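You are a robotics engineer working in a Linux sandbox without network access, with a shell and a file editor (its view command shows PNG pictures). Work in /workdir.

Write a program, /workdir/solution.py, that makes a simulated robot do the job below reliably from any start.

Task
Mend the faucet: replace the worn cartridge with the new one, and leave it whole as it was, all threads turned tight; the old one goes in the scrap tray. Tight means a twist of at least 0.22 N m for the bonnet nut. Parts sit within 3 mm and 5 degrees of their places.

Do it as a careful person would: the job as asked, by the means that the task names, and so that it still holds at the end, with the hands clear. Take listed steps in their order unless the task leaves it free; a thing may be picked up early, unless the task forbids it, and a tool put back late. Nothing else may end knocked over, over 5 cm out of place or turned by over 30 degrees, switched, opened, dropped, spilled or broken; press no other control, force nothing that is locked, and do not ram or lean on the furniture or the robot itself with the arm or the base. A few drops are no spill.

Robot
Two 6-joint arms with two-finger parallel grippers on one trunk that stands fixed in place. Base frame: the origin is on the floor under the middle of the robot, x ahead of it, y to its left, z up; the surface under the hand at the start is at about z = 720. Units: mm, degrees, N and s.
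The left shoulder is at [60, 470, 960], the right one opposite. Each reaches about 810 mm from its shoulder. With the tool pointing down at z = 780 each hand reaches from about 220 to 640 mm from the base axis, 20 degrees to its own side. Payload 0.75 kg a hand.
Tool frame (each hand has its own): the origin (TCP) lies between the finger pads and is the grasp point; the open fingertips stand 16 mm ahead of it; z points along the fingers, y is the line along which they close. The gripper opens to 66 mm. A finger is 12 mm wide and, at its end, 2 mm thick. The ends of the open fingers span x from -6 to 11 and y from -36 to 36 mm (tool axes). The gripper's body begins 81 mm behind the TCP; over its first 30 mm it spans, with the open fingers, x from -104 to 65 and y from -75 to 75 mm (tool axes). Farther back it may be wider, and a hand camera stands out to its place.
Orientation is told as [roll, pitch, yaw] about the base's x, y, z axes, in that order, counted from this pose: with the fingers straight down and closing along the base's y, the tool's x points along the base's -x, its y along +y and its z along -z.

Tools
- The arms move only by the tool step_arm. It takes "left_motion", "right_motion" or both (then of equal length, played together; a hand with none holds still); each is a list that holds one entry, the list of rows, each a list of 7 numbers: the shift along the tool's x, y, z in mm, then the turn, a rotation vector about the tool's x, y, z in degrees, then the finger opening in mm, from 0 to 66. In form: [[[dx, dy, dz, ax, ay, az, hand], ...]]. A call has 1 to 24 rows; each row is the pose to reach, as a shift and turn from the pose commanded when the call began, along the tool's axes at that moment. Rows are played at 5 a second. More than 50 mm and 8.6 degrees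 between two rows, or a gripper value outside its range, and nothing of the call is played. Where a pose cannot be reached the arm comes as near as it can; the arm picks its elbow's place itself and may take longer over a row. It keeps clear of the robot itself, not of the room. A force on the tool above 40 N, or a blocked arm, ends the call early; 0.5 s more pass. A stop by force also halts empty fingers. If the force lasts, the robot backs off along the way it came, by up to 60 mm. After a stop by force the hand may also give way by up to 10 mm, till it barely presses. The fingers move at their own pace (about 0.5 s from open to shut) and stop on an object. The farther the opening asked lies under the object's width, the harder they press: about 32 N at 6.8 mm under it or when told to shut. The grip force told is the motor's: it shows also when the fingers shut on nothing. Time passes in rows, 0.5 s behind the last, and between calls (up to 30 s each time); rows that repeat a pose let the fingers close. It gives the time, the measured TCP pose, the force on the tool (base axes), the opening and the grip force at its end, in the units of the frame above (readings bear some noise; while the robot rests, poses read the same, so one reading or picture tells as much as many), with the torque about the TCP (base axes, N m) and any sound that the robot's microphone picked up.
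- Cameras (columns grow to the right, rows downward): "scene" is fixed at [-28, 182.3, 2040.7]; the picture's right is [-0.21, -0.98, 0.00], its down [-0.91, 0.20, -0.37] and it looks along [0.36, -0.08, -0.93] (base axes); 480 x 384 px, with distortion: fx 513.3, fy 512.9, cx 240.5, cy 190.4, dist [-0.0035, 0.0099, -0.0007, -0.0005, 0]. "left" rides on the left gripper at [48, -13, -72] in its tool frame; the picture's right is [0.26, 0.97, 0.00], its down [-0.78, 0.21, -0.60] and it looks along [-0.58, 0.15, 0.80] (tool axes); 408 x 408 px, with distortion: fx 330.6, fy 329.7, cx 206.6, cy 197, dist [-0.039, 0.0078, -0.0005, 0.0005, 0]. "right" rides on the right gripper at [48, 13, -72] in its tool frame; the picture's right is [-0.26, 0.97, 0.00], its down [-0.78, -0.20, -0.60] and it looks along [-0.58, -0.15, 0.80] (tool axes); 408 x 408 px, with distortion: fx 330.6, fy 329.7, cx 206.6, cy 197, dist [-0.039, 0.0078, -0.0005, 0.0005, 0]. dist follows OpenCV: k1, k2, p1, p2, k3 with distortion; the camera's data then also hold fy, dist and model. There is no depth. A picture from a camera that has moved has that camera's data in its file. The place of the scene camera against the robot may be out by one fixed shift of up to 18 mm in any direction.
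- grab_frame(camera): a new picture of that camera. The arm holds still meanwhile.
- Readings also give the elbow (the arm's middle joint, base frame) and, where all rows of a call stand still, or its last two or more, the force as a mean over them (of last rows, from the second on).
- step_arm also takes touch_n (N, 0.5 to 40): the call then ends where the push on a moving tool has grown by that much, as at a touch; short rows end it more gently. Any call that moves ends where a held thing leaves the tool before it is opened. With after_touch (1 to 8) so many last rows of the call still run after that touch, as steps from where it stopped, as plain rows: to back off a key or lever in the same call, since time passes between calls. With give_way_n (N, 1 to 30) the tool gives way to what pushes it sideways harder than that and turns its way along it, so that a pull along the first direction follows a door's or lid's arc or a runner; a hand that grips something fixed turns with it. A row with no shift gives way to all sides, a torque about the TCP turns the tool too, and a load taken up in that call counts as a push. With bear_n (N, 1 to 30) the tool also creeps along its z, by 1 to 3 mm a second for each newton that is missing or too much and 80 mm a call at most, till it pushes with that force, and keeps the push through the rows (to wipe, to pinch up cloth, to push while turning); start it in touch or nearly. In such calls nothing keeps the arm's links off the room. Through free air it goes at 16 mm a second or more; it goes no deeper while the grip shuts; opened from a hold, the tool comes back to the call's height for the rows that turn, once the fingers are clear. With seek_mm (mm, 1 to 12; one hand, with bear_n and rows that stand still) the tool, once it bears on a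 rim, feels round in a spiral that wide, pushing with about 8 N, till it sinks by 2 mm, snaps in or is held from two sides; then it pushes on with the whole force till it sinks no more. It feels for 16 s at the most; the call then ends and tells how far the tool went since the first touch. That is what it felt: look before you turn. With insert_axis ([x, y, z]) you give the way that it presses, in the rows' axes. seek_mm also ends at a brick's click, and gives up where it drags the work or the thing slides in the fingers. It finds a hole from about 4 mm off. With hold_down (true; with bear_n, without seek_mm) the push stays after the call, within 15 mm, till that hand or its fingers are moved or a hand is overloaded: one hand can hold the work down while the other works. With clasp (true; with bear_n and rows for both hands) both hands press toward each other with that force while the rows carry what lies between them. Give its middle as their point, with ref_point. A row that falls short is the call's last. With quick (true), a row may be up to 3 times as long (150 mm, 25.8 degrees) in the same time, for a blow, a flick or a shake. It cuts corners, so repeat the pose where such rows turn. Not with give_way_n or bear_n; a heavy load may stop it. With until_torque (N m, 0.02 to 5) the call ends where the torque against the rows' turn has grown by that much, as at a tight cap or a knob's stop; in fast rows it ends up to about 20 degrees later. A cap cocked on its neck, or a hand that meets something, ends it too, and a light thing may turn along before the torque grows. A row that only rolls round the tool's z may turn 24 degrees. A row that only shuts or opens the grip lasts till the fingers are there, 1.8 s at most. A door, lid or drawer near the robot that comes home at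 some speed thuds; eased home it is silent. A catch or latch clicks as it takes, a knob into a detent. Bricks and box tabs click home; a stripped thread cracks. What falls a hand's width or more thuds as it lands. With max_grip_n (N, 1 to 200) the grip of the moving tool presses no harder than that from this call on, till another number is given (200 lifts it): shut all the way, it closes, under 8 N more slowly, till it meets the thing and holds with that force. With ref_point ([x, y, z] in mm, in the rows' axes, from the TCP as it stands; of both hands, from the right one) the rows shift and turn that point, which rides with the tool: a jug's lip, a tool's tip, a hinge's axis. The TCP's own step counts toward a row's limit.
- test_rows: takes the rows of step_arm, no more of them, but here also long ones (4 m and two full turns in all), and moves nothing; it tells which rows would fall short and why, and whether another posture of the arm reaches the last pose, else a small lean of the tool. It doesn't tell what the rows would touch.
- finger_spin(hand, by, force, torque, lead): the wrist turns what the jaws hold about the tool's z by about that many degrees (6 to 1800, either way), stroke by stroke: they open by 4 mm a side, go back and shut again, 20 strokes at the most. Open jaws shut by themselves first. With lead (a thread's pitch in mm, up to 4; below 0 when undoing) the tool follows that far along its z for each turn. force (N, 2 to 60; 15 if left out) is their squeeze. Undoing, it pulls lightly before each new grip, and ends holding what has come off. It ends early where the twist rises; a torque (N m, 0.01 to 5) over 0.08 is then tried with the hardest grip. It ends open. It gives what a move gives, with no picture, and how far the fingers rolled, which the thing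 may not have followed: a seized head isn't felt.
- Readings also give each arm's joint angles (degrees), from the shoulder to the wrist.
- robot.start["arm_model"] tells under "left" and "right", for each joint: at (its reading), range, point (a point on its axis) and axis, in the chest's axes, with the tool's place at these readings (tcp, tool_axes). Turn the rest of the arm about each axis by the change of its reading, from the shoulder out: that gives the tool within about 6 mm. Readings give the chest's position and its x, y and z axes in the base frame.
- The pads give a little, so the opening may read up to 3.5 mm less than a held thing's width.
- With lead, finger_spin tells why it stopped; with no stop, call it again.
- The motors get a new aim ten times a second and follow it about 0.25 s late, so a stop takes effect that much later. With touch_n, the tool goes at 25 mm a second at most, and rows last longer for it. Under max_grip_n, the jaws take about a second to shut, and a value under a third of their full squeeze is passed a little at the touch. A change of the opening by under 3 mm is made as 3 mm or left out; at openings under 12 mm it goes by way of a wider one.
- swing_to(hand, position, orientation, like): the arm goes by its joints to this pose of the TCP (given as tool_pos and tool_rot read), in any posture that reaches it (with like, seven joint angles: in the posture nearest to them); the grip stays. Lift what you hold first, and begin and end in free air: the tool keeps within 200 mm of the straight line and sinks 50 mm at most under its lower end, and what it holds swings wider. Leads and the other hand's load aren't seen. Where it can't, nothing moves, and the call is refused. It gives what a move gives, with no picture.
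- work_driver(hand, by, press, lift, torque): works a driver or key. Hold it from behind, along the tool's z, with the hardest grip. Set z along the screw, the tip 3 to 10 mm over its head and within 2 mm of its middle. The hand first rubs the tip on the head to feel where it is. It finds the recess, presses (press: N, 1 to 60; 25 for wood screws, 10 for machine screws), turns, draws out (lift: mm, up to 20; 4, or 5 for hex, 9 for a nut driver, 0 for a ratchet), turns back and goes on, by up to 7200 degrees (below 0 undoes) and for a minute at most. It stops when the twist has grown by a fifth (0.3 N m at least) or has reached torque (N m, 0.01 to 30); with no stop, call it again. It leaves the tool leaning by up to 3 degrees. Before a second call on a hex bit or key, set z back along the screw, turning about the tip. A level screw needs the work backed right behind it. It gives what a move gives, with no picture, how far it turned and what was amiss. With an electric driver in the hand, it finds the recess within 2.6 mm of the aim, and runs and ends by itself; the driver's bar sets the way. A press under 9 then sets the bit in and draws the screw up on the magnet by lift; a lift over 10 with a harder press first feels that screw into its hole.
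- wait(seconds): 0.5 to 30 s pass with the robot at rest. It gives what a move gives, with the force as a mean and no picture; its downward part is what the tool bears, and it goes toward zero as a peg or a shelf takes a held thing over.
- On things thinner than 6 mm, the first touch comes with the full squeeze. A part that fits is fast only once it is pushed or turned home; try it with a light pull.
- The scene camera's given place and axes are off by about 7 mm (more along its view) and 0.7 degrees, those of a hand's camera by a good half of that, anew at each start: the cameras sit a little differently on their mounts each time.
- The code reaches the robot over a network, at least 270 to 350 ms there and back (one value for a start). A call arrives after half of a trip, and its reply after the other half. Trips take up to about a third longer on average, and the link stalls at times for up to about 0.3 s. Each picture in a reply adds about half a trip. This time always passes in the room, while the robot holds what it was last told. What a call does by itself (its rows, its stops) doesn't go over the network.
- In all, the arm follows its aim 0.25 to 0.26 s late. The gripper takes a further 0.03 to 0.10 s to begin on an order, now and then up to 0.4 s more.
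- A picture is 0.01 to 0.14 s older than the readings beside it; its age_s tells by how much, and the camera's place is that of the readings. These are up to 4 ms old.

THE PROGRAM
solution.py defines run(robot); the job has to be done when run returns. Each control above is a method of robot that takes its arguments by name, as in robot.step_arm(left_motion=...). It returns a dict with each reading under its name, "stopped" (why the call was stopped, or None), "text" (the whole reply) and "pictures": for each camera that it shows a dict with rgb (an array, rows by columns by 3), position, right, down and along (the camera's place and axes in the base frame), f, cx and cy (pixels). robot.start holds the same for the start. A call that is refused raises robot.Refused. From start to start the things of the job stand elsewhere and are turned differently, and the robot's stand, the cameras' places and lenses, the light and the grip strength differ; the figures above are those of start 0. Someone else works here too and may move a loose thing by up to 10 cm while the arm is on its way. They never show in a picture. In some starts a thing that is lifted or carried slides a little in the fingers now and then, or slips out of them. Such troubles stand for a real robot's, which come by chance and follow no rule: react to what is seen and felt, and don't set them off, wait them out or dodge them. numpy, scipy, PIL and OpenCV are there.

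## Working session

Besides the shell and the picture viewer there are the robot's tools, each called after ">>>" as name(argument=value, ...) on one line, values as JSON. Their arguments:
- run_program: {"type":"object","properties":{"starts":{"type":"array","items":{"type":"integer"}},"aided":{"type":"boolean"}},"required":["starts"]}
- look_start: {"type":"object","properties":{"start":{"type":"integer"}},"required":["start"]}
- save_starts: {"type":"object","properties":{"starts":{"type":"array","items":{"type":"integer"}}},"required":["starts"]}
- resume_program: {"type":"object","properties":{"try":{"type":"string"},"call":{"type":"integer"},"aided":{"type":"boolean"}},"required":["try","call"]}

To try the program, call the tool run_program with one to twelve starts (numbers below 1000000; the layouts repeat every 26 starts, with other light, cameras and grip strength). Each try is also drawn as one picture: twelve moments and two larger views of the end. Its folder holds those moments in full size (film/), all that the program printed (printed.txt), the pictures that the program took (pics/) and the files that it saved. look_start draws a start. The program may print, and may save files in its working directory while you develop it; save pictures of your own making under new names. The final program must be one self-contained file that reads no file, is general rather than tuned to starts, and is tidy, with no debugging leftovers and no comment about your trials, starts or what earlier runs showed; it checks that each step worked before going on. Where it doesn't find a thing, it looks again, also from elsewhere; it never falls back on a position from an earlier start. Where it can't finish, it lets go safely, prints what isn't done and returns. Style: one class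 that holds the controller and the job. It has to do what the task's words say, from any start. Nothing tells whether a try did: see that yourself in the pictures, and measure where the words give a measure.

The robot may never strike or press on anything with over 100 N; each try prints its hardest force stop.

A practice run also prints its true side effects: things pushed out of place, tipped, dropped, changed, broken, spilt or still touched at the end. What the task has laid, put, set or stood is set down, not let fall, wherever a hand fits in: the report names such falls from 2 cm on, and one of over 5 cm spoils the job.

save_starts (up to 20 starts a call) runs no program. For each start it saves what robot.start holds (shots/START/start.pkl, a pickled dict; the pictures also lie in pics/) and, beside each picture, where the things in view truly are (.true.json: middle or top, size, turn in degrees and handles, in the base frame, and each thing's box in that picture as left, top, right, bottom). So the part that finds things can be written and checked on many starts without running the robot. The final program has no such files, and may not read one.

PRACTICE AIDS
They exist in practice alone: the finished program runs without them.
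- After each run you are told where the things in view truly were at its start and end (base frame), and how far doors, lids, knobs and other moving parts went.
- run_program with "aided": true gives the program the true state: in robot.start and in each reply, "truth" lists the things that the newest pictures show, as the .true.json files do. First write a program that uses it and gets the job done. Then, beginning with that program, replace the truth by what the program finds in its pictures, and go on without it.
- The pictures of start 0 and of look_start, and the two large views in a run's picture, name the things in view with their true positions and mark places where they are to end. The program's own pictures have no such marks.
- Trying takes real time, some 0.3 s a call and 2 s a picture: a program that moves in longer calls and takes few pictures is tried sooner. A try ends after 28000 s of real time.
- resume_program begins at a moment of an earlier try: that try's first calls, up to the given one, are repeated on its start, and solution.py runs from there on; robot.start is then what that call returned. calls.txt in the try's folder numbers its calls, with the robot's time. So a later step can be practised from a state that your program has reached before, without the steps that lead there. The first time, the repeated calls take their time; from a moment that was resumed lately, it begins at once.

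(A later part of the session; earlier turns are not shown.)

```bash
cd /workdir; cat src/p2.py src/p3.py
```

```text
def mask(view, pixels):
    """Leave what lies between these pixels out of what is measured in a view."""
    covered = cv2.fillConvexPoly(np.zeros(view["free"].shape, np.uint8), cv2.convexHull(np.int32(pixels)), 1)
    view["free"] *= 1 - cv2.dilate(covered, np.ones((7, 7)))


def mask_fingers(view, tool, width):
    for front, tip, back in project(view, carry(tool, finger_shape(width)["lines"])).reshape(2, 3, 2, 2):
        mask(view, [*(a + 700 * (b - a) / norm(b - a) for a, b in (front, back)), front[0], *tip, back[0]])


# ---------------------------------------------------------------- arms

def read_tool(reply, hand):
    turn = Rotation.from_euler("xyz", reply[hand + "_tool_rot"], degrees=True).as_rotvec(degrees=True)
    return pose(reply[hand + "_tool_pos"], turn) @ FINGERS_DOWN


def make_arm(start, hand):
    """An arm's build and state.

    q: its joints as read. aim: the pose its motors aim at. trim: how far the joints have lately
    fallen short. error: how its true build differs from the told one. hold: the held part's pose in the tool frame.
    gripped: the width at which the jaws took it.
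    """
    model, chest = start["arm_model"][hand], from_axes(start["chest position"], start["chest axes"])
    axes = np.array(model["axis"])[JOINTS] @ chest[:3, :3].T
    points, zero = carry(chest, model["point"])[JOINTS], np.array(model["at"])[JOINTS]
    tool = read_tool(start, hand)
    return SimpleNamespace(
        hand=hand, axes=axes / norm(axes, 1)[:, None], points=points, shoulder=points[1], zero=zero,
        limits=np.array(model["range"])[JOINTS].T, home=chest @ from_axes(model["tcp"], model["tool_axes"]),
        mount=inverse(tool) @ camera_pose(start["pictures"][hand]), error=np.zeros(18), sightings=[],
        q=zero, aim=tool, anchored=False, trim=np.zeros(6), opening=OPEN, width=OPEN,
        held=None, hold=None, gripped=0.0)


def chain(arm, q):
    """The tool's pose as the motors tell it, its Jacobian (for degrees), and a point on each joint's axis."""
    frame, axes, points = np.eye(4), [], []
    for axis, point, angle in zip(arm.axes, arm.points, q - arm.zero):
        axes.append(frame[:3, :3] @ axis)
        points.append(frame[:3, :3] @ point + frame[:3, 3])
        turn = pose(turn=axis * angle)
        turn[:3, 3] = point - turn[:3, :3] @ point
        frame = frame @ turn
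    tool = frame @ arm.home
    return tool, np.vstack([np.radians(np.cross(axes, tool[:3, 3] - points).T), np.transpose(axes)]), points


def joint_step(arm, q, target, weights, damping):
    """The change of the joints that takes the told pose toward a target, each joint held back by its damping."""
    tool, jacobian, _ = chain(arm, q)
    scale = np.asarray(weights, float)[:, None]
    slopes = np.vstack([jacobian * scale, np.eye(6) * damping])
    return np.linalg.lstsq(slopes, np.r_[gap_to(tool, target) * weights, np.zeros(6)])[0]


def fused(arm, q, tool):
    """The joints that fit both their own readings and the reading of the tool's pose."""
    return q + joint_step(arm, q, tool, (4, 4, 4, 20, 20, 20), 28)


def solve(arm, target, q):
    """The joints near q at which the motors tell this pose."""
    for _ in range(30):
        step = joint_step(arm, q, target, np.ones(6), 0.01)
        q = q + step * min(1, 20 / (abs(step).max() + 1e-9))
        if abs(step).max() < 0.01:
            break
    return q


def foot(arm, error):
    return pose(arm.shoulder + error[6:9], error[9:12]) @ pose(-arm.shoulder)


def true_tool(arm, q=None, error=None):
    q, error = arm.q if q is None else q, arm.error if error is None else error
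    return foot(arm, error) @ chain(arm, q + error[:6])[0]


def stretch(arm, tool):
    return norm(carry(tool, (0, 0, -WRIST)) - carry(foot(arm, arm.error), arm.shoulder))


def joints_for(arm, tool, near=None):
    """The joints that truly bring the tool to this pose, elbow up, or None where it is out of reach."""
    if not 190 < stretch(arm, tool) < REACH + (0 if near is None else 6):
        return None
    target, fresh = inverse(foot(arm, arm.error)) @ tool, near is None
    if fresh:
        near = np.array([0.0, 25, 70, 0, 85, 0])
        a, b = (carry(p, (0, 0, -WRIST)) - arm.shoulder for p in (chain(arm, near)[0], target))
        near[0] = arm.axes[0, 2] * np.degrees(np.arctan2(a[0] * b[1] - a[1] * b[0], a[:2] @ b[:2]))
        last, jacobian, _ = chain(arm, near)
        near[5] = yaw_of(inverse(last) @ target) * np.sign(jacobian[3:, 5] @ last[:3, 2])
    q = solve(arm, target, near) - arm.error[:6]
    if fresh:
        q[5] = wrapped(q[5])
    room = np.minimum(q - arm.limits[0], arm.limits[1] - q)
    fine = room.min() > (7 if fresh else 0) and q[4] > 12 and norm(between(true_tool(arm, q), tool)) < 0.1
    return q if fine else None


def slack(arm, q, sense):
    """How far the aim must lie from the joints to move each one down (-1) or up (1), or to hold it still (0)."""
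    out = norm((carry(chain(arm, q)[0], (0, 0, -WRIST)) - arm.shoulder)[:2]) / 500
    sag = np.array([0, -1.55 * out, -0.33, 0, 0, 0])
    friction = np.array([0.18, 0.45 + 0.75 * out, 0.42, 0.17, 0.22, 0.2])
    return sag + sense * friction + arm.trim


def leading(arm, q, force):
    """The aim that takes the joints to q against a force from below, and whether the motors allow all of that lead."""
    tool, jacobian, _ = chain(arm, arm.q)
    for share in np.linspace(1, 0, 30):
        aim = q - np.degrees(jacobian[2]) * share * force / 1000 / STIFFNESS
        aim += slack(arm, q, np.clip((aim - arm.q) / 0.15, -1, 1))
        lead = between(tool, chain(arm, aim)[0])
        if norm(lead[:3]) < 80 and norm(lead[3:]) < 9.3:
            break
    return aim, share == 1


def eased(count):
    return (1 - np.cos(np.pi * np.arange(1, count + 1) / count)) / 2


def hand_points(hand, width):
    """Points on the fingers, the gripper's body, the camera and the wrist, in the tool frame."""
    fingers = [(x, side * y, z) for side in (-1, 1) for z in (16, 5, -10, -25, -40, -60)
               for x in (-2 - 0.36 * (16 - z), 3, 8 + 0.2 * (16 - z)) for y in (width / 2, width / 2 + 2 + 0.44 * (16 - z))]
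    body = [(x, y, z) for x in np.linspace(-104, 65, 10) for y in np.linspace(-75, 75, 9) for z in (-81, -111)]
    camera = [(48 + x, (-13 if hand == "left" else 13) + y, z)
              for x in (-15, 5, 25) for y in (-22, 0, 22) for z in (-60, -85)]
    wrist = [(x, y, z) for x in (-50, 0, 50) for y in (-50, 0, 50) for z in (-140, -170, -200)]
    return np.array(fingers + body + camera + wrist, float)


def hand_sweep(hand, tool, width):
    """Points on a hand at a pose, both open and shut to a width."""
    return carry(tool, np.vstack([hand_points(hand, OPEN), hand_points(hand, width)[:72]]))


def arm_points(arm, q, extra):
    """Points on an arm from its elbow to the extra ones, which are given in the tool frame."""
    tool, elbow = true_tool(arm, q), chain(arm, q)[2][2]
    forearm = elbow + np.linspace(0, 1, 8)[:, None] * (carry(tool, (0, 0, -WRIST)) - elbow)
    return np.vstack([carry(tool, extra), forearm - 40 * UP])


def tipped(arm, tool, pivot, angle):
    """The tool's pose swung about a point, its wrist toward the arm's shoulder."""
    outward = np.r_[(pivot - arm.shoulder)[:2], 0]
    return pose(pivot, np.cross(outward / norm(outward), UP) * angle) @ pose(-pivot) @ tool


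def lifted_joints(arm, q, height):
    """The joints with the tool raised to a height, and drawn in as far as the arm's length demands."""
    tool = true_tool(arm, q)
    if tool[2, 3] >= height:
        return q
    tool[2, 3] = height
    while stretch(arm, tool) > REACH - 5:
        inward = (arm.shoulder - carry(tool, (0, 0, -WRIST)))[:2]
        tool[:2, 3] += 6 * inward / norm(inward)
    return joints_for(arm, tool, q)


def backed_joints(arm, q, way):
    """The joints with a leaning tool drawn back on the level, out from under what it has reached under."""
    tool = true_tool(arm, q)
    return joints_for(arm, pose(-way * tool[:3, 2] * (1, 1, 0)) @ tool, q) if way else q


def paced(arm, start, end, pace=1.0):
    """A smooth path from one set of joint angles to another, in rows that the robot takes."""
    step = between(chain(arm, start)[0], chain(arm, end)[0])
    length = max(norm(step[:3]) / 28, norm(step[3:]) / 5.2, abs(end - start).max() / 5.2) / pace
    stops = np.linspace(start, end, int(length / 17) + 2)
    count = max(2, int(length / (len(stops) - 1)) + 1)
    return [[a + (b - a) * t for t in eased(count)] for a, b in zip(stops, stops[1:])]


def sighting(view, fit, q):
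    """What a calibration needs of a fit: the joints (None for the fingers), the pose as the camera saw it, its weight."""
    cov = 4 * fit["cov"] + np.diag(np.square([0.3, 0.3, 0.3, 0.1, 0.1, 0.1]))
    return q, inverse(view["camera"]) @ fit["pose"], inverse(np.linalg.cholesky(cov))


class FaucetRepair:
    """Drives the two arms, keeps track of where the things are, and does the job."""

    def __init__(self, robot):
        self.robot = robot
        self.arms = [make_arm(robot.start, hand) for hand in HANDS]
        self.main = self.arms[0]
        self.places = dict(table=pose(TABLE * UP), trunk=ALONE)
        self.fitted = ["worn", "nut", "dome", "lever"]
        self.lost = {}
        self.first_scene = None
        self.snaps = 0
        self.variant = 0

    # ------------------------------------------------------------ motors

    def read(self, arm, reply):
        arm.q = fused(arm, np.array(reply[arm.hand + "_joint angles"], float)[JOINTS], read_tool(reply, arm.hand))
        arm.width = reply[arm.hand + "_width"]
        arm.push, arm.twist = reply[arm.hand + "_ft_force"][2], reply[arm.hand + "_moment"][2]

    def send(self, arm, rows, **options):
        """Play rows of steps from the present aim. Tells whether they ran to their end."""
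        motion = [[[*map(float, row), float(arm.opening)] for row in rows]]
        reply = self.robot.step_arm(**{arm.hand + "_motion": motion}, **options)
        self.read(arm, reply)
        self.snaps += "heard: snap" in reply["text"]
        whole = not reply["stopped"] and "out of reach" not in reply["text"]
        arm.aim = nudged(arm.aim, rows[-1]) if whole else read_tool(reply, arm.hand)
        arm.anchored &= whole
        if arm.held and arm.width < 0.45 * arm.gripped:
            self.lose(arm)
        return whole

    def lose(self, arm):
        name, arm.held = arm.held, None
        if name not in self.fitted:
            self.mislay(name, true_tool(arm))
        raise RuntimeError("the %s has slipped out of the fingers" % NAMES[name])

    def mislay(self, name, last):
        """Note that a part has to be searched for, and where it was last."""
        self.lost[name] = last[:3, 3]
        self.places.pop(name, None)
        if name in self.fitted:
            self.fitted.remove(name)

    def aim_at(self, arm, path):
        """Give the motors these joint angles to aim at, one a row, with more rows where a step is too long."""
        aims = [arm.aim]
        for q in path:
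            last = aims[-1]
            step = between(last, chain(arm, q)[0])
            count = int(max(norm(step[:3]) / 48, norm(step[3:]) / 8.4)) + 1
            aims += [nudged(last, step * k / count) for k in range(1, count + 1)]
        return all(self.send(arm, [between(arm.aim, aim) for aim in aims[k:k + 24]]) for k in range(1, len(aims), 24))

    def anchor(self, arm):
        """Make sure of what the motors aim at, which is unknown at first and after a stop."""
        if not arm.anchored:
            arm.trim = np.zeros(6)
            q = arm.q + slack(arm, arm.q, 0)
            aim = chain(arm, q)[0]
            turn = Rotation.from_matrix((aim @ FINGERS_DOWN)[:3, :3]).as_euler("xyz", degrees=True)
            reply = self.robot.swing_to(hand=arm.hand, position=aim[:3, 3].tolist(), orientation=turn.tolist(),
                                        like=np.insert(q, 2, 0).tolist())
            self.read(arm, reply)
            arm.aim, arm.anchored = aim, True

    def relax(self, arm):
        """Take all push or pull off the tool. The robot may have eased it off unasked, so the aim is set anew."""
        arm.anchored = False
        self.anchor(arm)

    def follow(self, arm, path):
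        """Move the joints along a path, leading each by its slack, and tell whether they come to rest at its end."""
        self.anchor(arm)
        sense, aims = np.zeros(6), []
        for before, q in zip([arm.q] + path, path):
            sense = np.clip(sense + (q - before) / 0.04, -1, 1)
            aims.append(q + slack(arm, q, sense))
        self.aim_at(arm, aims + aims[-1:] * 2 + [path[-1] + slack(arm, path[-1], 0)])
        gap = gap_to(true_tool(arm), true_tool(arm, path[-1]))
        arm.anchored &= norm(gap[:3]) < 20 and norm(gap[3:]) < 3.5
        return arm.anchored

    def settle(self, arm, tool, within):
        """Nudge the joints in free air till the tool is about that near to a pose, by the wrist if that will do."""
        weights = np.array([1, 1, 0.5, 1, 1, 1]) / within
        for _ in range(6):
            if abs(gap_to(true_tool(arm), tool) * weights).max() < 1:
                return
            for still in ([0, 1, 2], [1, 2], [2], []):
                damping = np.where(np.isin(range(6), still), 1e3, 0.1)
                target = chain(arm, arm.q)[0] @ inverse(true_tool(arm)) @ tool
                goal = arm.q + joint_step(arm, arm.q, target, weights * (2, 2, 1, 1, 1, 1), damping)
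                if abs(gap_to(true_tool(arm, goal), tool) * weights).max() < 0.7:
                    break
            moved = abs(goal - arm.q) > 0.04
            self.follow(arm, [goal])
            arm.trim += 0.5 * moved * np.clip(goal - arm.q, -0.5, 0.5)

    def glide(self, arm, tool):
        """Move the tool along a straight line to a pose."""
        start = true_tool(arm)
        step = between(start, tool)
        path = [arm.q]
        for t in eased(int(max(norm(step[:3]) / 12, norm(step[3:]) / 4)) + 2):
            path.append(joints_for(arm, nudged(start, step * t), path[-1]))
            if path[-1] is None:
                raise RuntimeError("a straight move runs out of reach")
        return self.follow(arm, path[1:])

    def bear(self, arm, tool, most):
        """Work straight down to a pose, pushing harder while something resists. Gives the way that is left."""
        force, stalls, left, snaps = 0.0, 0, true_tool(arm)[2, 3] - tool[2, 3], self.snaps
        for _ in range(60):
            q = joints_for(arm, raised(tool, max(left - 4, 0)), arm.q)
            if q is None or left < 1 or stalls > 1 + most / 12 or self.snaps > snaps:
                break
            aim, full = leading(arm, q, force)
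            if not self.aim_at(arm, [aim] * 2):
                force = most = 0.85 * force
            before, left = left, true_tool(arm)[2, 3] - tool[2, 3]
            if before - left > 0.9:
                stalls = 0
            elif force >= most or not full or arm.push > 33:
                stalls += 1
            else:
                force = min(most, force + 1.5 + force / 5)
        self.relax(arm)
        return left

    def draw(self, arm, height, hauls):
        """Pull straight up by a height, setting the hand upright between hauls. Tells whether it gets there."""
        start = true_tool(arm)
        for _ in range(hauls):
            gap, going = np.zeros(6), True
            while going and gap[2] < height and norm(gap[3:5]) < 2.4:
                going = self.send(arm, [between(arm.aim, raised(arm.aim, way)) for way in (2.5, 5)])
                going &= arm.aim[2, 3] - chain(arm, arm.q)[0][2, 3] < 72
                gap = gap_to(start, true_tool(arm))
            self.relax(arm)
            if gap[2] >= height:
                return True
            self.glide(arm, raised(start, gap[2]))
        return False

    def roll(self, arm, angle, rate, **options):
        """Turn the tool about its own axis, clockwise from above, by so many degrees a row."""
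        count = int(abs(angle) / rate) + 1
        return self.send(arm, [(0, 0, 0, 0, 0, angle * k / count) for k in range(1, count + 1)], **options)

    def set_jaws(self, arm, opening, **options):
        arm.opening = opening
        self.send(arm, [np.zeros(6)] * 2, **options)

    def grip(self, arm, name, tool, width):
        """Shut the jaws on a part, from about the planned pose of the tool, and make sure that they have it."""
        self.set_jaws(arm, 0)
        if not -4.5 < arm.width - width < 2.5:
            raise RuntimeError("the fingers have missed the " + NAMES[name])
        arm.held, arm.hold, arm.gripped = name, inverse(true_tool(arm)) @ self.places[name], arm.width
        arm.hold[1, 3] = (inverse(tool) @ self.places[name])[1, 3]

    def let_go(self, arm):
        if arm.held and arm.held not in self.fitted:
            self.places[arm.held] = settled(arm.held, true_tool(arm) @ arm.hold)
        arm.held = None
        self.set_jaws(arm, OPEN)

    # ------------------------------------------------------------ keeping clear

    def partner(self, arm):
        return self.arms[arm is self.arms[0]]

    def solids(self, *but):
        """(shape, pose) of the things that stand about."""
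        gone = but + tuple(arm.held for arm in self.arms)
        return [(SHAPES[name], place) for name, place in self.places.items() if name not in gone]

    def clear(self, arm, path, margins, load=None, but=(), opening=None):
        """Whether the arm keeps these margins to all things at these joint angles. load: (part, its pose in the tool)."""
        load = load or (arm.held and (arm.held, arm.hold))
        extra = hand_points(arm.hand, opening or arm.width)
        if load:
            extra = np.vstack([extra, body_of(*load)[::3]])
        points = np.array([arm_points(arm, q, extra) for q in path])
        skin = -np.reshape(margins, (-1, 1))
        return not any(inside(shape, carry(inverse(place), points), skin - shape.get("berth", 0)).any()
                       for shape, place in self.solids(*but))

    def route(self, arm, goal):
        """The lowest way for the joints to the goal that clears all things, as its corners."""
        near = norm(gap_to(true_tool(arm), true_tool(arm, goal))[:2]) < 40
        heights = [0] * int(near) + [TABLE + height for height in (*range(130, 270, 14), 290, 330, 370, 410)]
        for margin, back, height in itertools.product((22, 12, 4, -3), ((0, 0), (110, 0), (0, 110)), heights):
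            first, last = (backed_joints(arm, q, way) for q, way in zip((arm.q, goal), back))
            if first is None or last is None:
                continue
            corners = [arm.q, first, lifted_joints(arm, first, height), lifted_joints(arm, last, height), last, goal]
            if any(q is None for q in corners):
                continue
            path = [q for a, b in zip(corners, corners[1:]) for leg in paced(arm, a, b, 0.5) for q in leg]
            spots = np.array([true_tool(arm, q)[:3, 3] for q in path])
            gaps = [spots - end for end in (spots[0], spots[-1])]
            margins = np.min([np.minimum(0.4 * abs(gap[:, 2]), 6) + 0.3 * norm(gap[:, :2], 1) for gap in gaps], 0)
            if spots[:, 2].min() > min(spots[0, 2], spots[-1, 2]) - 8 and self.clear(arm, path, margins.clip(0, margin)):
                return corners
        raise RuntimeError("there is no clear way for the %s arm" % arm.hand)

    def travel(self, arm, goal):
        """Take the arm to these joint angles, over whatever stands in the way, with an idle other one drawn back."""
        if not self.partner(arm).held and not np.allclose(goal, self.berth(arm)):
            self.park(self.partner(arm))
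        for pace in (1, 0.5, 0.3):
            self.anchor(arm)
            arm.trim = np.zeros(6)
            corners = self.route(arm, goal)
            legs = [leg for a, b in zip(corners, corners[1:]) if a is not b for leg in paced(arm, a, b, pace)]
            if all(self.follow(arm, leg) for leg in legs):
                return
        raise RuntimeError("the %s arm is stopped on its way" % arm.hand)

    def berth(self, arm):
        """The joints that draw an arm back in front of its shoulder, out of the way and out of the picture."""
        return joints_for(arm, upright(arm.shoulder + (200, 0.05 * arm.shoulder[1], 100)) @ FINGERS_DOWN)

    def park(self, arm):
        if abs(self.berth(arm) - arm.q).max() > 8:
            self.travel(arm, self.berth(arm))

    # ------------------------------------------------------------ seeing

    def scene(self):
        picture = self.robot.grab_frame(camera="scene")["pictures"]["scene"]
        return make_view(picture, camera_pose(picture))

    def look(self, arm, fingers=False):
        """A view from a hand's camera. It can also serve to measure where the camera sits on the hand."""
        picture = self.robot.grab_frame(camera=arm.hand)["pictures"][arm.hand]
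        arm.q = fused(arm, arm.q, camera_pose(picture) @ inverse(arm.mount))
        tool = true_tool(arm)
        view = make_view(picture, tool @ nudged(arm.mount, arm.error[12:]))
        if fingers:
            fit = locate(view, [(finger_shape(arm.width), np.eye(4))], tool, np.array([4, 4, 5, .4, .4, .4]), 28, 40)
            if fit["support"] > 0.5:
                tool = fit["pose"]
                arm.sightings.append(sighting(view, fit, None))
        mask_fingers(view, tool, arm.width)
        return view

    def face(self, arm, point, distance, side, lean=0):
        """Bring a hand's camera to where it sees a point from a distance and a side. Tells whether it can."""
        line = np.array([0.31, -0.31, 0.9] if arm.held else [0, -0.25, 0.97])
        spot, outward = carry(arm.mount, line * distance), point - arm.shoulder
        tool = upright(point, np.degrees(np.arctan2(outward[1], outward[0])) + side) @ FINGERS_DOWN @ pose(-spot)
        for angle in range(lean, 61, 5):
            q = joints_for(arm, tipped(arm, tool, point, angle))
            if q is not None and self.clear(arm, [q], 25):
                self.travel(arm, q)
                return True
        return False
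```

```bash
cd /workdir; sed -n 338,420p src/p1.py
```

```text
    steps = np.arange(-reach - 1, reach + 1.1, 0.5)
    scan = pixels[:, None] + steps[None, :, None] * normals[:, None]
    sideways = normals[:, None, ::-1] * (1, -1)
    profile = sum(across(sample(view["tensor"], scan + k * sideways), normals[:, None]) for k in (-1.2, 0, 1.2)) / 3
    profile = (profile[:, :-2] + 2 * profile[:, 1:-1] + profile[:, 2:]) / 4
    before, peak, after, steps = profile[:, :-2], profile[:, 1:-1], profile[:, 2:], steps[2:-2]
    clear = peak ** 2 / (peak ** 2 + view["grain"] ** 2) * ((peak >= before) & (peak > after))
    best = np.arange(len(pixels)), (clear * np.exp(-(steps / reach) ** 2)).argmax(1)
    bend = np.minimum(before[best] - 2 * peak[best] + after[best], -1e-6)
    return steps[best[1]] + np.clip(0.25 * (before[best] - after[best]) / bend, -0.5, 0.5), clear[best]


def refine(view, group, start, expected, spread, blockers=()):
    """Pull a pose onto the picture's edges. Gives the pose, its covariance and the share of edges found."""
    place, prior = start, np.diag(1 / np.square(spread))
    for reach, renew in ((6, True), (4, False), (3, True), (2, False), (2, False)):
        if renew:
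            points, along = seen_edges(view, group, place, blockers)
            free = sample(view["free"], project(view, carry(place, points))) > 0.9
            if free.sum() < 20:
                return dict(pose=start, cov=inverse(prior), support=0.0, shown=0.0)
            points, along = points[free], along[free]
        pixels, normals = drawn(view, place, points, along)
        offsets, clear = nearest_edges(view, pixels, normals, reach)
        slopes = np.array([((project(view, carry(nudged(place, step), points)) - pixels) * normals).sum(1) * 100
                           for step in np.eye(6) / 100]).T
        step, pull = np.zeros(6), prior @ between(place, expected)
        for softness in (0.5, 0.5, 0.3, 0.3, 0.3):
            misfit = offsets - slopes @ step
            weights = clear / (1 + (misfit / (softness * reach)) ** 2) ** 2
            information = slopes.T @ (slopes * weights[:, None]) + prior
            step = np.linalg.solve(information, slopes.T @ (weights * offsets) + pull)
        place = nudged(place, step)
    return dict(pose=place, cov=inverse(information), support=float(np.mean(clear * (abs(misfit) < 1))),
                shown=float(free.mean()))


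def edge_maps(view, margin=120):
    """For twelve directions: how much an edge near each pixel stands out from its surroundings."""
    if "maps" not in view:
        maps = []
        for angle in np.radians(np.arange(0, 180, 15)):
            strength = np.float32(across(view["tensor"], np.array([np.cos(angle), np.sin(angle)]))) ** 2
            clear = cv2.dilate(strength / (strength + 2 * view["grain"] ** 2), np.ones((2, 2)), anchor=(0, 0))
            contrast = cv2.GaussianBlur(clear, (0, 0), 1) - cv2.GaussianBlur(clear, (0, 0), 7)
            maps.append(np.pad(contrast * view["free"], margin))
        view["maps"] = np.array(maps)
    return view["maps"], margin


def search(view, group, expected, spread, window, tries, blockers=()):
    """Slide the outlines of poses near the expected one over the picture. Gives (score, pose), best first."""
    points, along = seen_edges(view, group, expected, blockers)
    if len(points) < 20:
        return []
    thin = max(1, len(points) // 160)
    points, along = points[::thin], along[::thin]
    maps, margin = edge_maps(view)
    patches = np.lib.stride_tricks.sliding_window_view(maps, (2 * window + 1,) * 2, (1, 2))
    steps = np.random.default_rng(0).uniform(-1.8, 1.8, (tries, 6)) * spread
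    steps[0] = 0
    middle, results = points.mean(0), []
    anchor = carry(expected, middle)
    for step in steps:
        place = nudged(expected, step)
        depth = anchor - view["camera"][:3, 3]
        depth /= norm(depth)
        centre = anchor + depth * (depth @ (place[:3, 3] - expected[:3, 3]))
        place[:3, 3] += centre - carry(place, middle)
        pixels, normals = drawn(view, place, points, along)
        u, v = np.clip(np.int32(np.round(pixels)) + margin - window, 0, np.array(patches.shape[2:0:-1]) - 1).T
        bins = np.int32(np.round(np.degrees(np.arctan2(normals[:, 1], normals[:, 0])) / 15)) % 12
        votes = patches[bins, v, u].mean(0)
        dv, du = np.unravel_index(votes.argmax(), votes.shape)
        results.append((float(votes.max()), place, centre, np.array([du, dv]) - window))
    best = []
    for score, place, centre, shift in sorted(results, key=lambda result: -result[0])[:4]:
        pixel = project(view, centre)
        distance = carry(inverse(view["camera"]), centre)[2]
        best.append((score, pose((sight_line(view, pixel + shift) - sight_line(view, pixel)) * distance) @ place))
    return best
```

```bash
cd /workdir; cat src/p4.py
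```

```text
    def seat(self, name):
        return raised(self.places["faucet"], PARTS[name]["seat"])

    def put_faucet(self, place):
        self.places["faucet"] = place
        self.places.update({name: self.seat(name) for name in self.fitted})

    def calibrate(self, arm, free=False):
        """Find the arm's errors from all its sightings. The faucet's place is found with them if it is free."""
        def faucet(values):
            return self.places["faucet"] @ upright((*values[:2], RIM), values[2])

        def misfit(values):
            error = values[:18]
            mount = nudged(arm.mount, error[12:])
            parts = [error / ARM_ERROR, values[18:] / (40 if free else 0.01)]
            for q, seen, weight in arm.sightings:
                wanted = ALONE if q is None else inverse(true_tool(arm, q, error)) @ faucet(values[18:])
                off = weight @ between(mount @ seen, wanted)
                parts.append(off / (1 + off @ off / 400) ** 0.25)
            return np.concatenate(parts)

        values = least_squares(misfit, np.r_[arm.error, 0, 0, 0], x_scale=np.r_[ARM_ERROR, 3, 3, 1]).x
        arm.error = values[:18]
        if free:
            self.put_faucet(raised(faucet(values[18:]), -RIM))

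    def sight_faucet(self, arm, view):
        """Find the faucet in a view by the lever's dots and its outline, and note it for the arm's calibration."""
        group = [(SHAPES["faucet"], pose(-RIM * UP))]
        group += [(SHAPES[name], pose((PARTS[name]["seat"] - RIM) * UP)) for name in self.fitted if name != "nut"]
        blockers = [(SHAPES["nut"], self.seat("nut"))] if self.fitted[-1:] == ["nut"] else []
        known = sum(q is not None for q, _, _ in arm.sightings)
        guesses = [raised(self.places["faucet"], RIM)] if known else []
        if "lever" in self.fitted:
            top = PARTS["lever"]["seat"]
            guesses += [raised(lever, RIM - top) for lever in lever_dots(view, TABLE + top + 28.8)[:2]]
        for guess in guesses:
            spread = np.array([8, 8, 8, 3.5, 3.5, 4])
            fit = locate(view, group, guess, spread / (1 + known), 16, 400 // (1 + known), blockers)
            if fit["support"] > 0.45 and fit["shown"] > 0.4:
                fit = refine(view, group, fit["pose"], fit["pose"], 3 * spread, blockers)
                arm.sightings.append(sighting(view, fit, arm.q))
                return fit["pose"]
        return None

    def learn_arm(self, arm, views):
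        """Look at the faucet from several sides to learn how the arm and its camera are truly built."""
        seen = 0
        for view in views:
            if self.face(arm, self.places["faucet"][:3, 3] + RIM * UP, *view):
                if self.sight_faucet(arm, self.look(arm, fingers=True)) is not None:
                    self.calibrate(arm, arm is self.main)
                    seen += 1
        if seen < 2 or all(q is not None for q, _, _ in arm.sightings):
            raise RuntimeError("the %s hand's camera does not see enough of the faucet" % arm.hand)

    def find_faucet(self, scene):
        """Look from high up where the scene suggests the faucet, till a hand's camera sees it."""
        guesses = [place for _, place in faucet_guesses(scene)
                   if min(norm((place[:3, 3] - arm.shoulder)[:2]) for arm in self.arms) < REACH + 40]
        for place, (distance, side) in itertools.product(guesses, ((280, 0), (300, 60), (300, -60))):
            self.put_faucet(place)
            self.main = arm = min(self.arms, key=lambda arm: norm(place[:3, 3] - arm.shoulder))
            if self.face(arm, place[:3, 3] + RIM * UP, distance, side):
                rim = self.sight_faucet(arm, self.look(arm, fingers=True))
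                if rim is not None:
                    self.put_faucet(upright((*rim[:2, 3], TABLE), yaw_of(rim)))
                    self.calibrate(arm, True)
                    return
        raise RuntimeError("the faucet is not to be seen")

    def survey(self):
        """Find the things, and calibrate both arms on the faucet."""
        for arm in self.arms:
            arm.sightings, arm.error = [], np.zeros(18)
            self.park(arm)
        self.first_scene = scene = self.scene()
        self.find_faucet(scene)
        score, leaflet = leaflet_guess(scene, self.places["faucet"])
        if score > 0.4:
            self.places["leaflet"] = leaflet
        self.places.update(tray=tray_guess(scene)[1], new=tinted_spots(scene, "blue", TABLE + 25)[0][1])
        self.learn_arm(self.main, ((220, 80), (220, -80), (260, 0, 20), (190, 0)))
        self.learn_arm(self.partner(self.main), ((260, 0, 20), (220, 70, 20), (220, -70, 20), (200, 0, 20)))
        return True

    def blockers(self, *but):
        """The faucet and the parts on it, which may hide things."""
        return [(SHAPES[name], self.places[name]) for name in ["faucet", *self.fitted] if name not in but]

    def sight(self, arm, name):
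        """Look for a loose thing from where the arm is, and note its place. Tells whether it is seen."""
        view, expected, blockers = self.look(arm), self.places[name], self.blockers()
        if arm.held:
            mask(view, project(view, body_of(arm.held, true_tool(arm) @ arm.hold)))
        standing, turn = tilt_of(expected) < 20 and expected[2, 3] < TABLE + 22, PARTS[name]["vague"] if name in PARTS else 5
        if standing and tilt_of(expected) < 1:
            expected = upright((*expected[:2, 3], TABLE), yaw_of(expected))
        spread = (6, 6, 1.5, 0.5, 0.5, turn) if expected[2, 3] == TABLE else (4, 4, 4, 3, 3, turn)
        fit = find_part(view, name, expected, spread, 20, blockers)
        if standing and (fit is None or fit["support"] < 0.6):
            fits = [find_part(view, name, guess, (6, 6, 1.5, 0.5, 0.5, turn), 12, blockers)
                    for guess in standing_guesses(view, name, expected[:2, 3], blockers)]
            fit = max(filter(None, fits + [fit]), key=lambda fit: fit["support"], default=None)
        if fit:
            self.places[name] = settled(name, fit["pose"])
        return fit is not None

    def find(self, arm, name):
        """Look for a loose thing from where the arm is, then from higher up and from other sides."""
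        if self.sight(arm, name):
            return
        for distance, side in ((300, 0), (340, 80), (340, -80)):
            if self.face(arm, self.places[name][:3, 3], distance, side) and self.sight(arm, name):
                return
        if name in PARTS:
            self.mislay(name, self.places[name])
        raise RuntimeError("the %s is not to be seen" % NAMES[name])

    def identify(self, name, spot):
        """Look at a spot from two sides for a part that lies there any way up. Gives (score, pose)."""
        arm, perched = min(self.arms, key=lambda arm: norm(spot - arm.shoulder)), spot[2] > TABLE + SLAB
        by_slab = (abs(carry(inverse(self.places["faucet"]), spot)[:2]) < (95, 120)).all()
        levels = [] if perched else [TABLE, TABLE + SLAB][:1 + by_slab]
        views, fits, blockers = [], [(0, None)], self.blockers()
        for distance, side in ((230, 0), (210, 80), (210, -80), (200, 150)):
            if not self.face(arm, spot + 15 * UP, distance, side + 40 * self.variant):
                continue
            views.insert(0, self.look(arm))
            families = perched_poses(name, self.seat(name)) if perched else [
                family for level in levels for family in lying_poses(name, (*spot[:2], level))]
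            guesses = likeliest(views[0], name, families, blockers) + [place for score, place in fits[:3] if score]
            fits = [borne_out(views, name, guess, levels, blockers) for guess in guesses]
            fits = sorted([fit for fit in fits if not self.taken(middle_of(name, fit[1]))] + [(0, None)], key=lambda fit: -fit[0])
            if len(views) == 2 or fits[0][0] < 0.42:
                break
            spot = np.r_[middle_of(name, fits[0][1])[:2], spot[2]]
        return fits[0]

    def taken(self, point, within=25):
        """Whether another loose part is known to be about a point."""
        return any(norm(point - middle_of(name, place)) < within
                   for name, place in self.places.items() if name in PARTS and name not in self.fitted)

    def seek(self, name):
        """Search for a lost part where the scene has changed, on the faucet, and round where it was. Tells whether it is found."""
        for arm in self.arms:
            self.park(arm)
        last, top = self.lost[name], self.places["faucet"][:3, 3] + RIM * UP
        spots = sorted(changed_spots(self.scene(), self.first_scene) + [top],
                       key=lambda spot: norm((spot - last)[:2]) + 400 * self.taken(spot, 50))
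        spots += [np.array([last[0] + x, last[1] + y, TABLE]) for x, y in itertools.product((0, -80, 80), repeat=2)]
        best = (0, None)
        for spot in spots:
            best = max(best, self.identify(name, spot), key=lambda fit: fit[0])
            if best[0] > 0.57:
                break
        del self.lost[name]
        if best[0] < 0.45:
            return False
        self.places[name] = place = settled(name, best[1])
        if tilt_of(place) < 1 and norm((place - self.seat(name))[:2, 3]) < 5:
            self.fitted.append(name)
        for other in [other for other in self.places if other in NAMES and other not in [name, *self.fitted]]:
            if norm((self.places[other] - place)[:3, 3]) < 170:
                self.find(min(self.arms, key=lambda arm: norm(place[:3, 3] - arm.shoulder)), other)
        return True

    def check_hold(self, arm):
        """See how the held part lies in the fingers, since it may have slid in them."""
        view, group = self.look(arm), [(SHAPES[arm.held], arm.hold)]
        tool = true_tool(arm)
        for slide, spread in itertools.product((0, 9, 18), ((2, 0.8, 4, 1.5, 4, 2), (5, 1, 6, 3, 14, 5))):
            fit = locate(view, group, raised(tool, -slide), np.array(spread), 20, 80)
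            if fit["support"] > 0.55 and fit["shown"] > 0.3:
                arm.hold = inverse(tool) @ fit["pose"] @ arm.hold
                return
        raise RuntimeError("the %s is not seen in the fingers" % NAMES[arm.held])

    def gauge(self, view, name):
        """Note how far a view shows a part of the faucet to stand above its seat, and give that height."""
        seat = upright(self.seat(name)[:3, 3], yaw_of(self.places[name]))
        spread = np.array([0.6, 0.6, 8, 1, 1, PARTS[name]["vague"] if name in ROUND else 2])
        fits = [locate(view, [(SHAPES[name], ALONE)], raised(seat, height), spread, 12, 24, self.blockers(name))
                for height in np.arange(0, PARTS[name]["entry"] + 1, 10)]
        fit = max(fits, key=lambda fit: fit["support"] - 0.1 * norm((fit["pose"] - seat)[:2, 3]))
        if fit["support"] < 0.45:
            if self.variant:
                self.mislay(name, seat)
            raise RuntimeError("the %s is not seen on the faucet" % NAMES[name])
        height = fit["pose"][2, 3] - seat[2, 3]
        self.places[name] = raised(seat, height if height > 3 else 0)
        return height

    # ------------------------------------------------------------ planning

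    def stance(self, arm, name, place, hold, loaded, margin=7, opening=OPEN):
        """The joints for hovering over a part's place, or None if the hand can't get down there with this hold."""
        tool, on_faucet = place @ inverse(hold), place[2, 3] > TABLE + 80
        path = [joints_for(arm, tool)]
        for height in (10, 30, 50):
            path.append(None if path[-1] is None else joints_for(arm, raised(tool, height), path[-1]))
        if path[-1] is None:
            return None
        points = hand_points(arm.hand, opening)
        if (carry(tool, points)[:, 2] - 12 * (points[:, 2] < -50)).min() < min(body_of(name, place)[:, 2].min(), TABLE + 5):
            return None
        but = (name, "faucet", *self.fitted) if on_faucet else (name, "table")
        if not self.clear(arm, path, margin, (name, hold) if loaded else None, but, opening):
            return None
        if on_faucet:
            return joints_for(arm, raised(tool, headroom(name)), path[-1])
        return path[-1]

    def free_spots(self, name, room):
        """Spots on the table near the faucet that have this much room all round."""
        spots = carry(self.places["faucet"], [(x, y, 0) for x in range(-175, 176, 25) for y in range(-425, 426, 25)])
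        for shape, place in self.solids(name, "table"):
            columns = carry(inverse(place), spots[:, None] + np.outer((10, 40, 80, 160, 240), UP))
            spots = spots[~inside(shape, columns, -room).any(1)]
        return spots

    def resting_spots(self, arm, name):
        """Where an arm may lay a part aside, the handiest spot first, sparing those that both arms reach."""
        spots = self.free_spots(name, 55)
        out = [norm((spots - each.shoulder)[:, :2], 1) for each in sorted(self.arms, key=lambda each: each is not arm)]
        cost = 0.5 * norm(spots - self.places["faucet"][:3, 3], 1) + 2 * abs(out[0] - 400).clip(90) + 3 * (720 - out[1]).clip(0)
        cost += 2 * (330 - spots[:, 0]).clip(0)
        for room in (70, 85, 100, 115):
            cost += 30 * ~(spots[:, None] == self.free_spots(name, room)).all(2).any(1)
        return spots[np.argsort(cost)]

    def goals(self, arm, name, goal, hold):
        """The poses at which a part would be where it should, the best first."""
        turns = (0, 30, -30, 60, -60, 90, -90, 120, -120, 150, -150, 180)
        if goal == "faucet":
            return [self.seat(name) @ pose(turn=(yaw_of(FINGERS_DOWN @ hold) + 180 + turn) * UP) for turn in turns
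                    ] if name in ROUND else [self.seat(name)]
        if goal == "tray":
            spots = carry(self.places["tray"], [(x, y, 4) for y in (0, -12, 12) for x in (0, -26, 26)])
        elif goal in ("table", "aside"):
            spots = self.resting_spots(arm, name)
        else:
            return [upright((*goal[:2], TABLE), goal[2] + turn) for turn in (turns if name in ROUND else (0, 8, -8))]
        rest = resting(name, attitude(name, FINGERS_DOWN @ hold)) if goal == "aside" else ALONE
        if tilt_of(rest @ inverse(hold) @ FINGERS_DOWN) > 66:
            return []
        yaw = yaw_of(FINGERS_DOWN @ hold @ inverse(rest))
        return [upright(spot, np.degrees(np.arctan2(*(spot - arm.shoulder)[1::-1])) + yaw + turn) @ rest
                for spot in spots[:40] for turn in turns]

    def landing(self, arm, name, goal, hold):
        """(pose, joints for hovering) at which an arm can put a part held like this, or None."""
        for place in self.goals(arm, name, goal, hold):
            hover = self.stance(arm, name, place, hold, True)
            if hover is not None:
                return place, hover
        return None

    def meeting(self, giver, name, hold):
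        """How the other hand can take a part the right way up out of a hold, or None.

        Gives the joints of the giver, those of the taker just short of the part, and the taker's grasp.
        """
        taker, choices = self.partner(giver), grasps(name, UPRIGHT, False, self.variant)
        theirs = hand_sweep(giver.hand, inverse(hold), 10)
        rooms = [cdist(theirs, hand_sweep(taker.hand, grasp, width)).min() for grasp, width in choices]
        choices = [choice for room, choice in sorted(zip(rooms, choices), key=lambda item: -min(item[0], 25)) if room > 12]
        toward = (taker.shoulder - giver.shoulder) / norm(taker.shoulder - giver.shoulder)
        spots = itertools.product((160, 220, 280, 340), (400, 340, 460), (0, -100, 100))
        for (z, x, y), (grasp, width) in itertools.product(spots, choices[:4]):
            facing = tipping((inverse(hold) - grasp)[:3, 2], toward)
            places = [pose((x, y, TABLE + z), roll * toward) @ facing for roll in range(0, 360, 30)]
            for place in sorted(places, key=lambda place: round((place @ grasp)[2, 2], 1))[:8]:
                giving, taking = joints_for(giver, place @ inverse(hold)), joints_for(taker, place @ grasp)
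                if giving is None or taking is None:
                    continue
                clear_of, short_of = (joints_for(arm, true_tool(arm, q) @ pose(-way * UP), q)
                                      for arm, q, way in ((giver, giving, 75), (taker, taking, 60)))
                if (clear_of is not None and short_of is not None and self.clear(giver, [giving, clear_of], 28, (name, hold), [name])
                        and self.clear(taker, [taking, short_of], 28, but=[name])):
                    return giving, short_of, grasp, width
        return None

    def direct_way(self, name, start, goal, margin=7):
        """How one arm takes a part from a pose to a goal, or None.

        The goal may also be the other "hand", a spot "aside" as the part lies, or (x, y, yaw) on the table.
        """
        up = attitude(name, start)
        if name in ROUND and abs(start[2, 2]) > 0.999:
            start = upright(start[:3, 3], yaw_of(self.places["faucet"])) @ tipping(up, UP)
        exact = goal == "faucet" or (name in self.fitted and start[2, 3] > TABLE + 80)
        arms = [self.main] if exact else sorted(self.arms, key=lambda arm: norm(start[:3, 3] - arm.shoulder))
        for (grasp, width), arm in itertools.product(grasps(name, up, exact, self.variant), arms):
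            hold, opening = inverse(grasp), OPEN if up == UPRIGHT else min(OPEN, width + 16)
            hover = self.stance(arm, name, start, hold, False, margin, opening)
            if hover is not None and (self.meeting(arm, name, hold) if goal == "hand" else self.landing(arm, name, goal, hold)):
                return SimpleNamespace(arm=arm, tool=start @ grasp, width=width, opening=opening, hover=hover, goal=goal)
        return None

    def way_by_table(self, name, start, goal, margin):
        """How to take a part to a spot on the table from which it can be taken on to its goal, or None."""
        spots = self.free_spots(name, 48) if self.direct_way(name, start, "table", margin) else np.zeros((0, 3))
        shared = np.max([norm(spots - arm.shoulder, 1) for arm in self.arms], 0) + 2 * (290 - spots[:, 0]).clip(0)
        for spot, yaw in itertools.product(spots[np.argsort(shared)][:30], range(0, 360, 45)):
            way = self.direct_way(name, upright(spot, yaw), goal) and self.direct_way(name, start, (*spot[:2], yaw), margin)
            if way:
                return way
        return None

    def plan(self, name, goal):
        """The next move of a part toward its goal. One that has fallen over is first stood up."""
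        start = self.places[name]
        for margin in (7, 2, -2):
            if tilt_of(start) < 1:
                way = self.direct_way(name, start, goal, margin) or self.way_by_table(name, start, goal, margin)
            else:
                ways = (self.direct_way(name, start, step, margin) for step in ("table", "hand", "aside"))
                way = next(filter(None, ways), None)
            if way:
                return way
        raise RuntimeError("neither arm can bring the %s to the %s" % (NAMES[name], goal))
```

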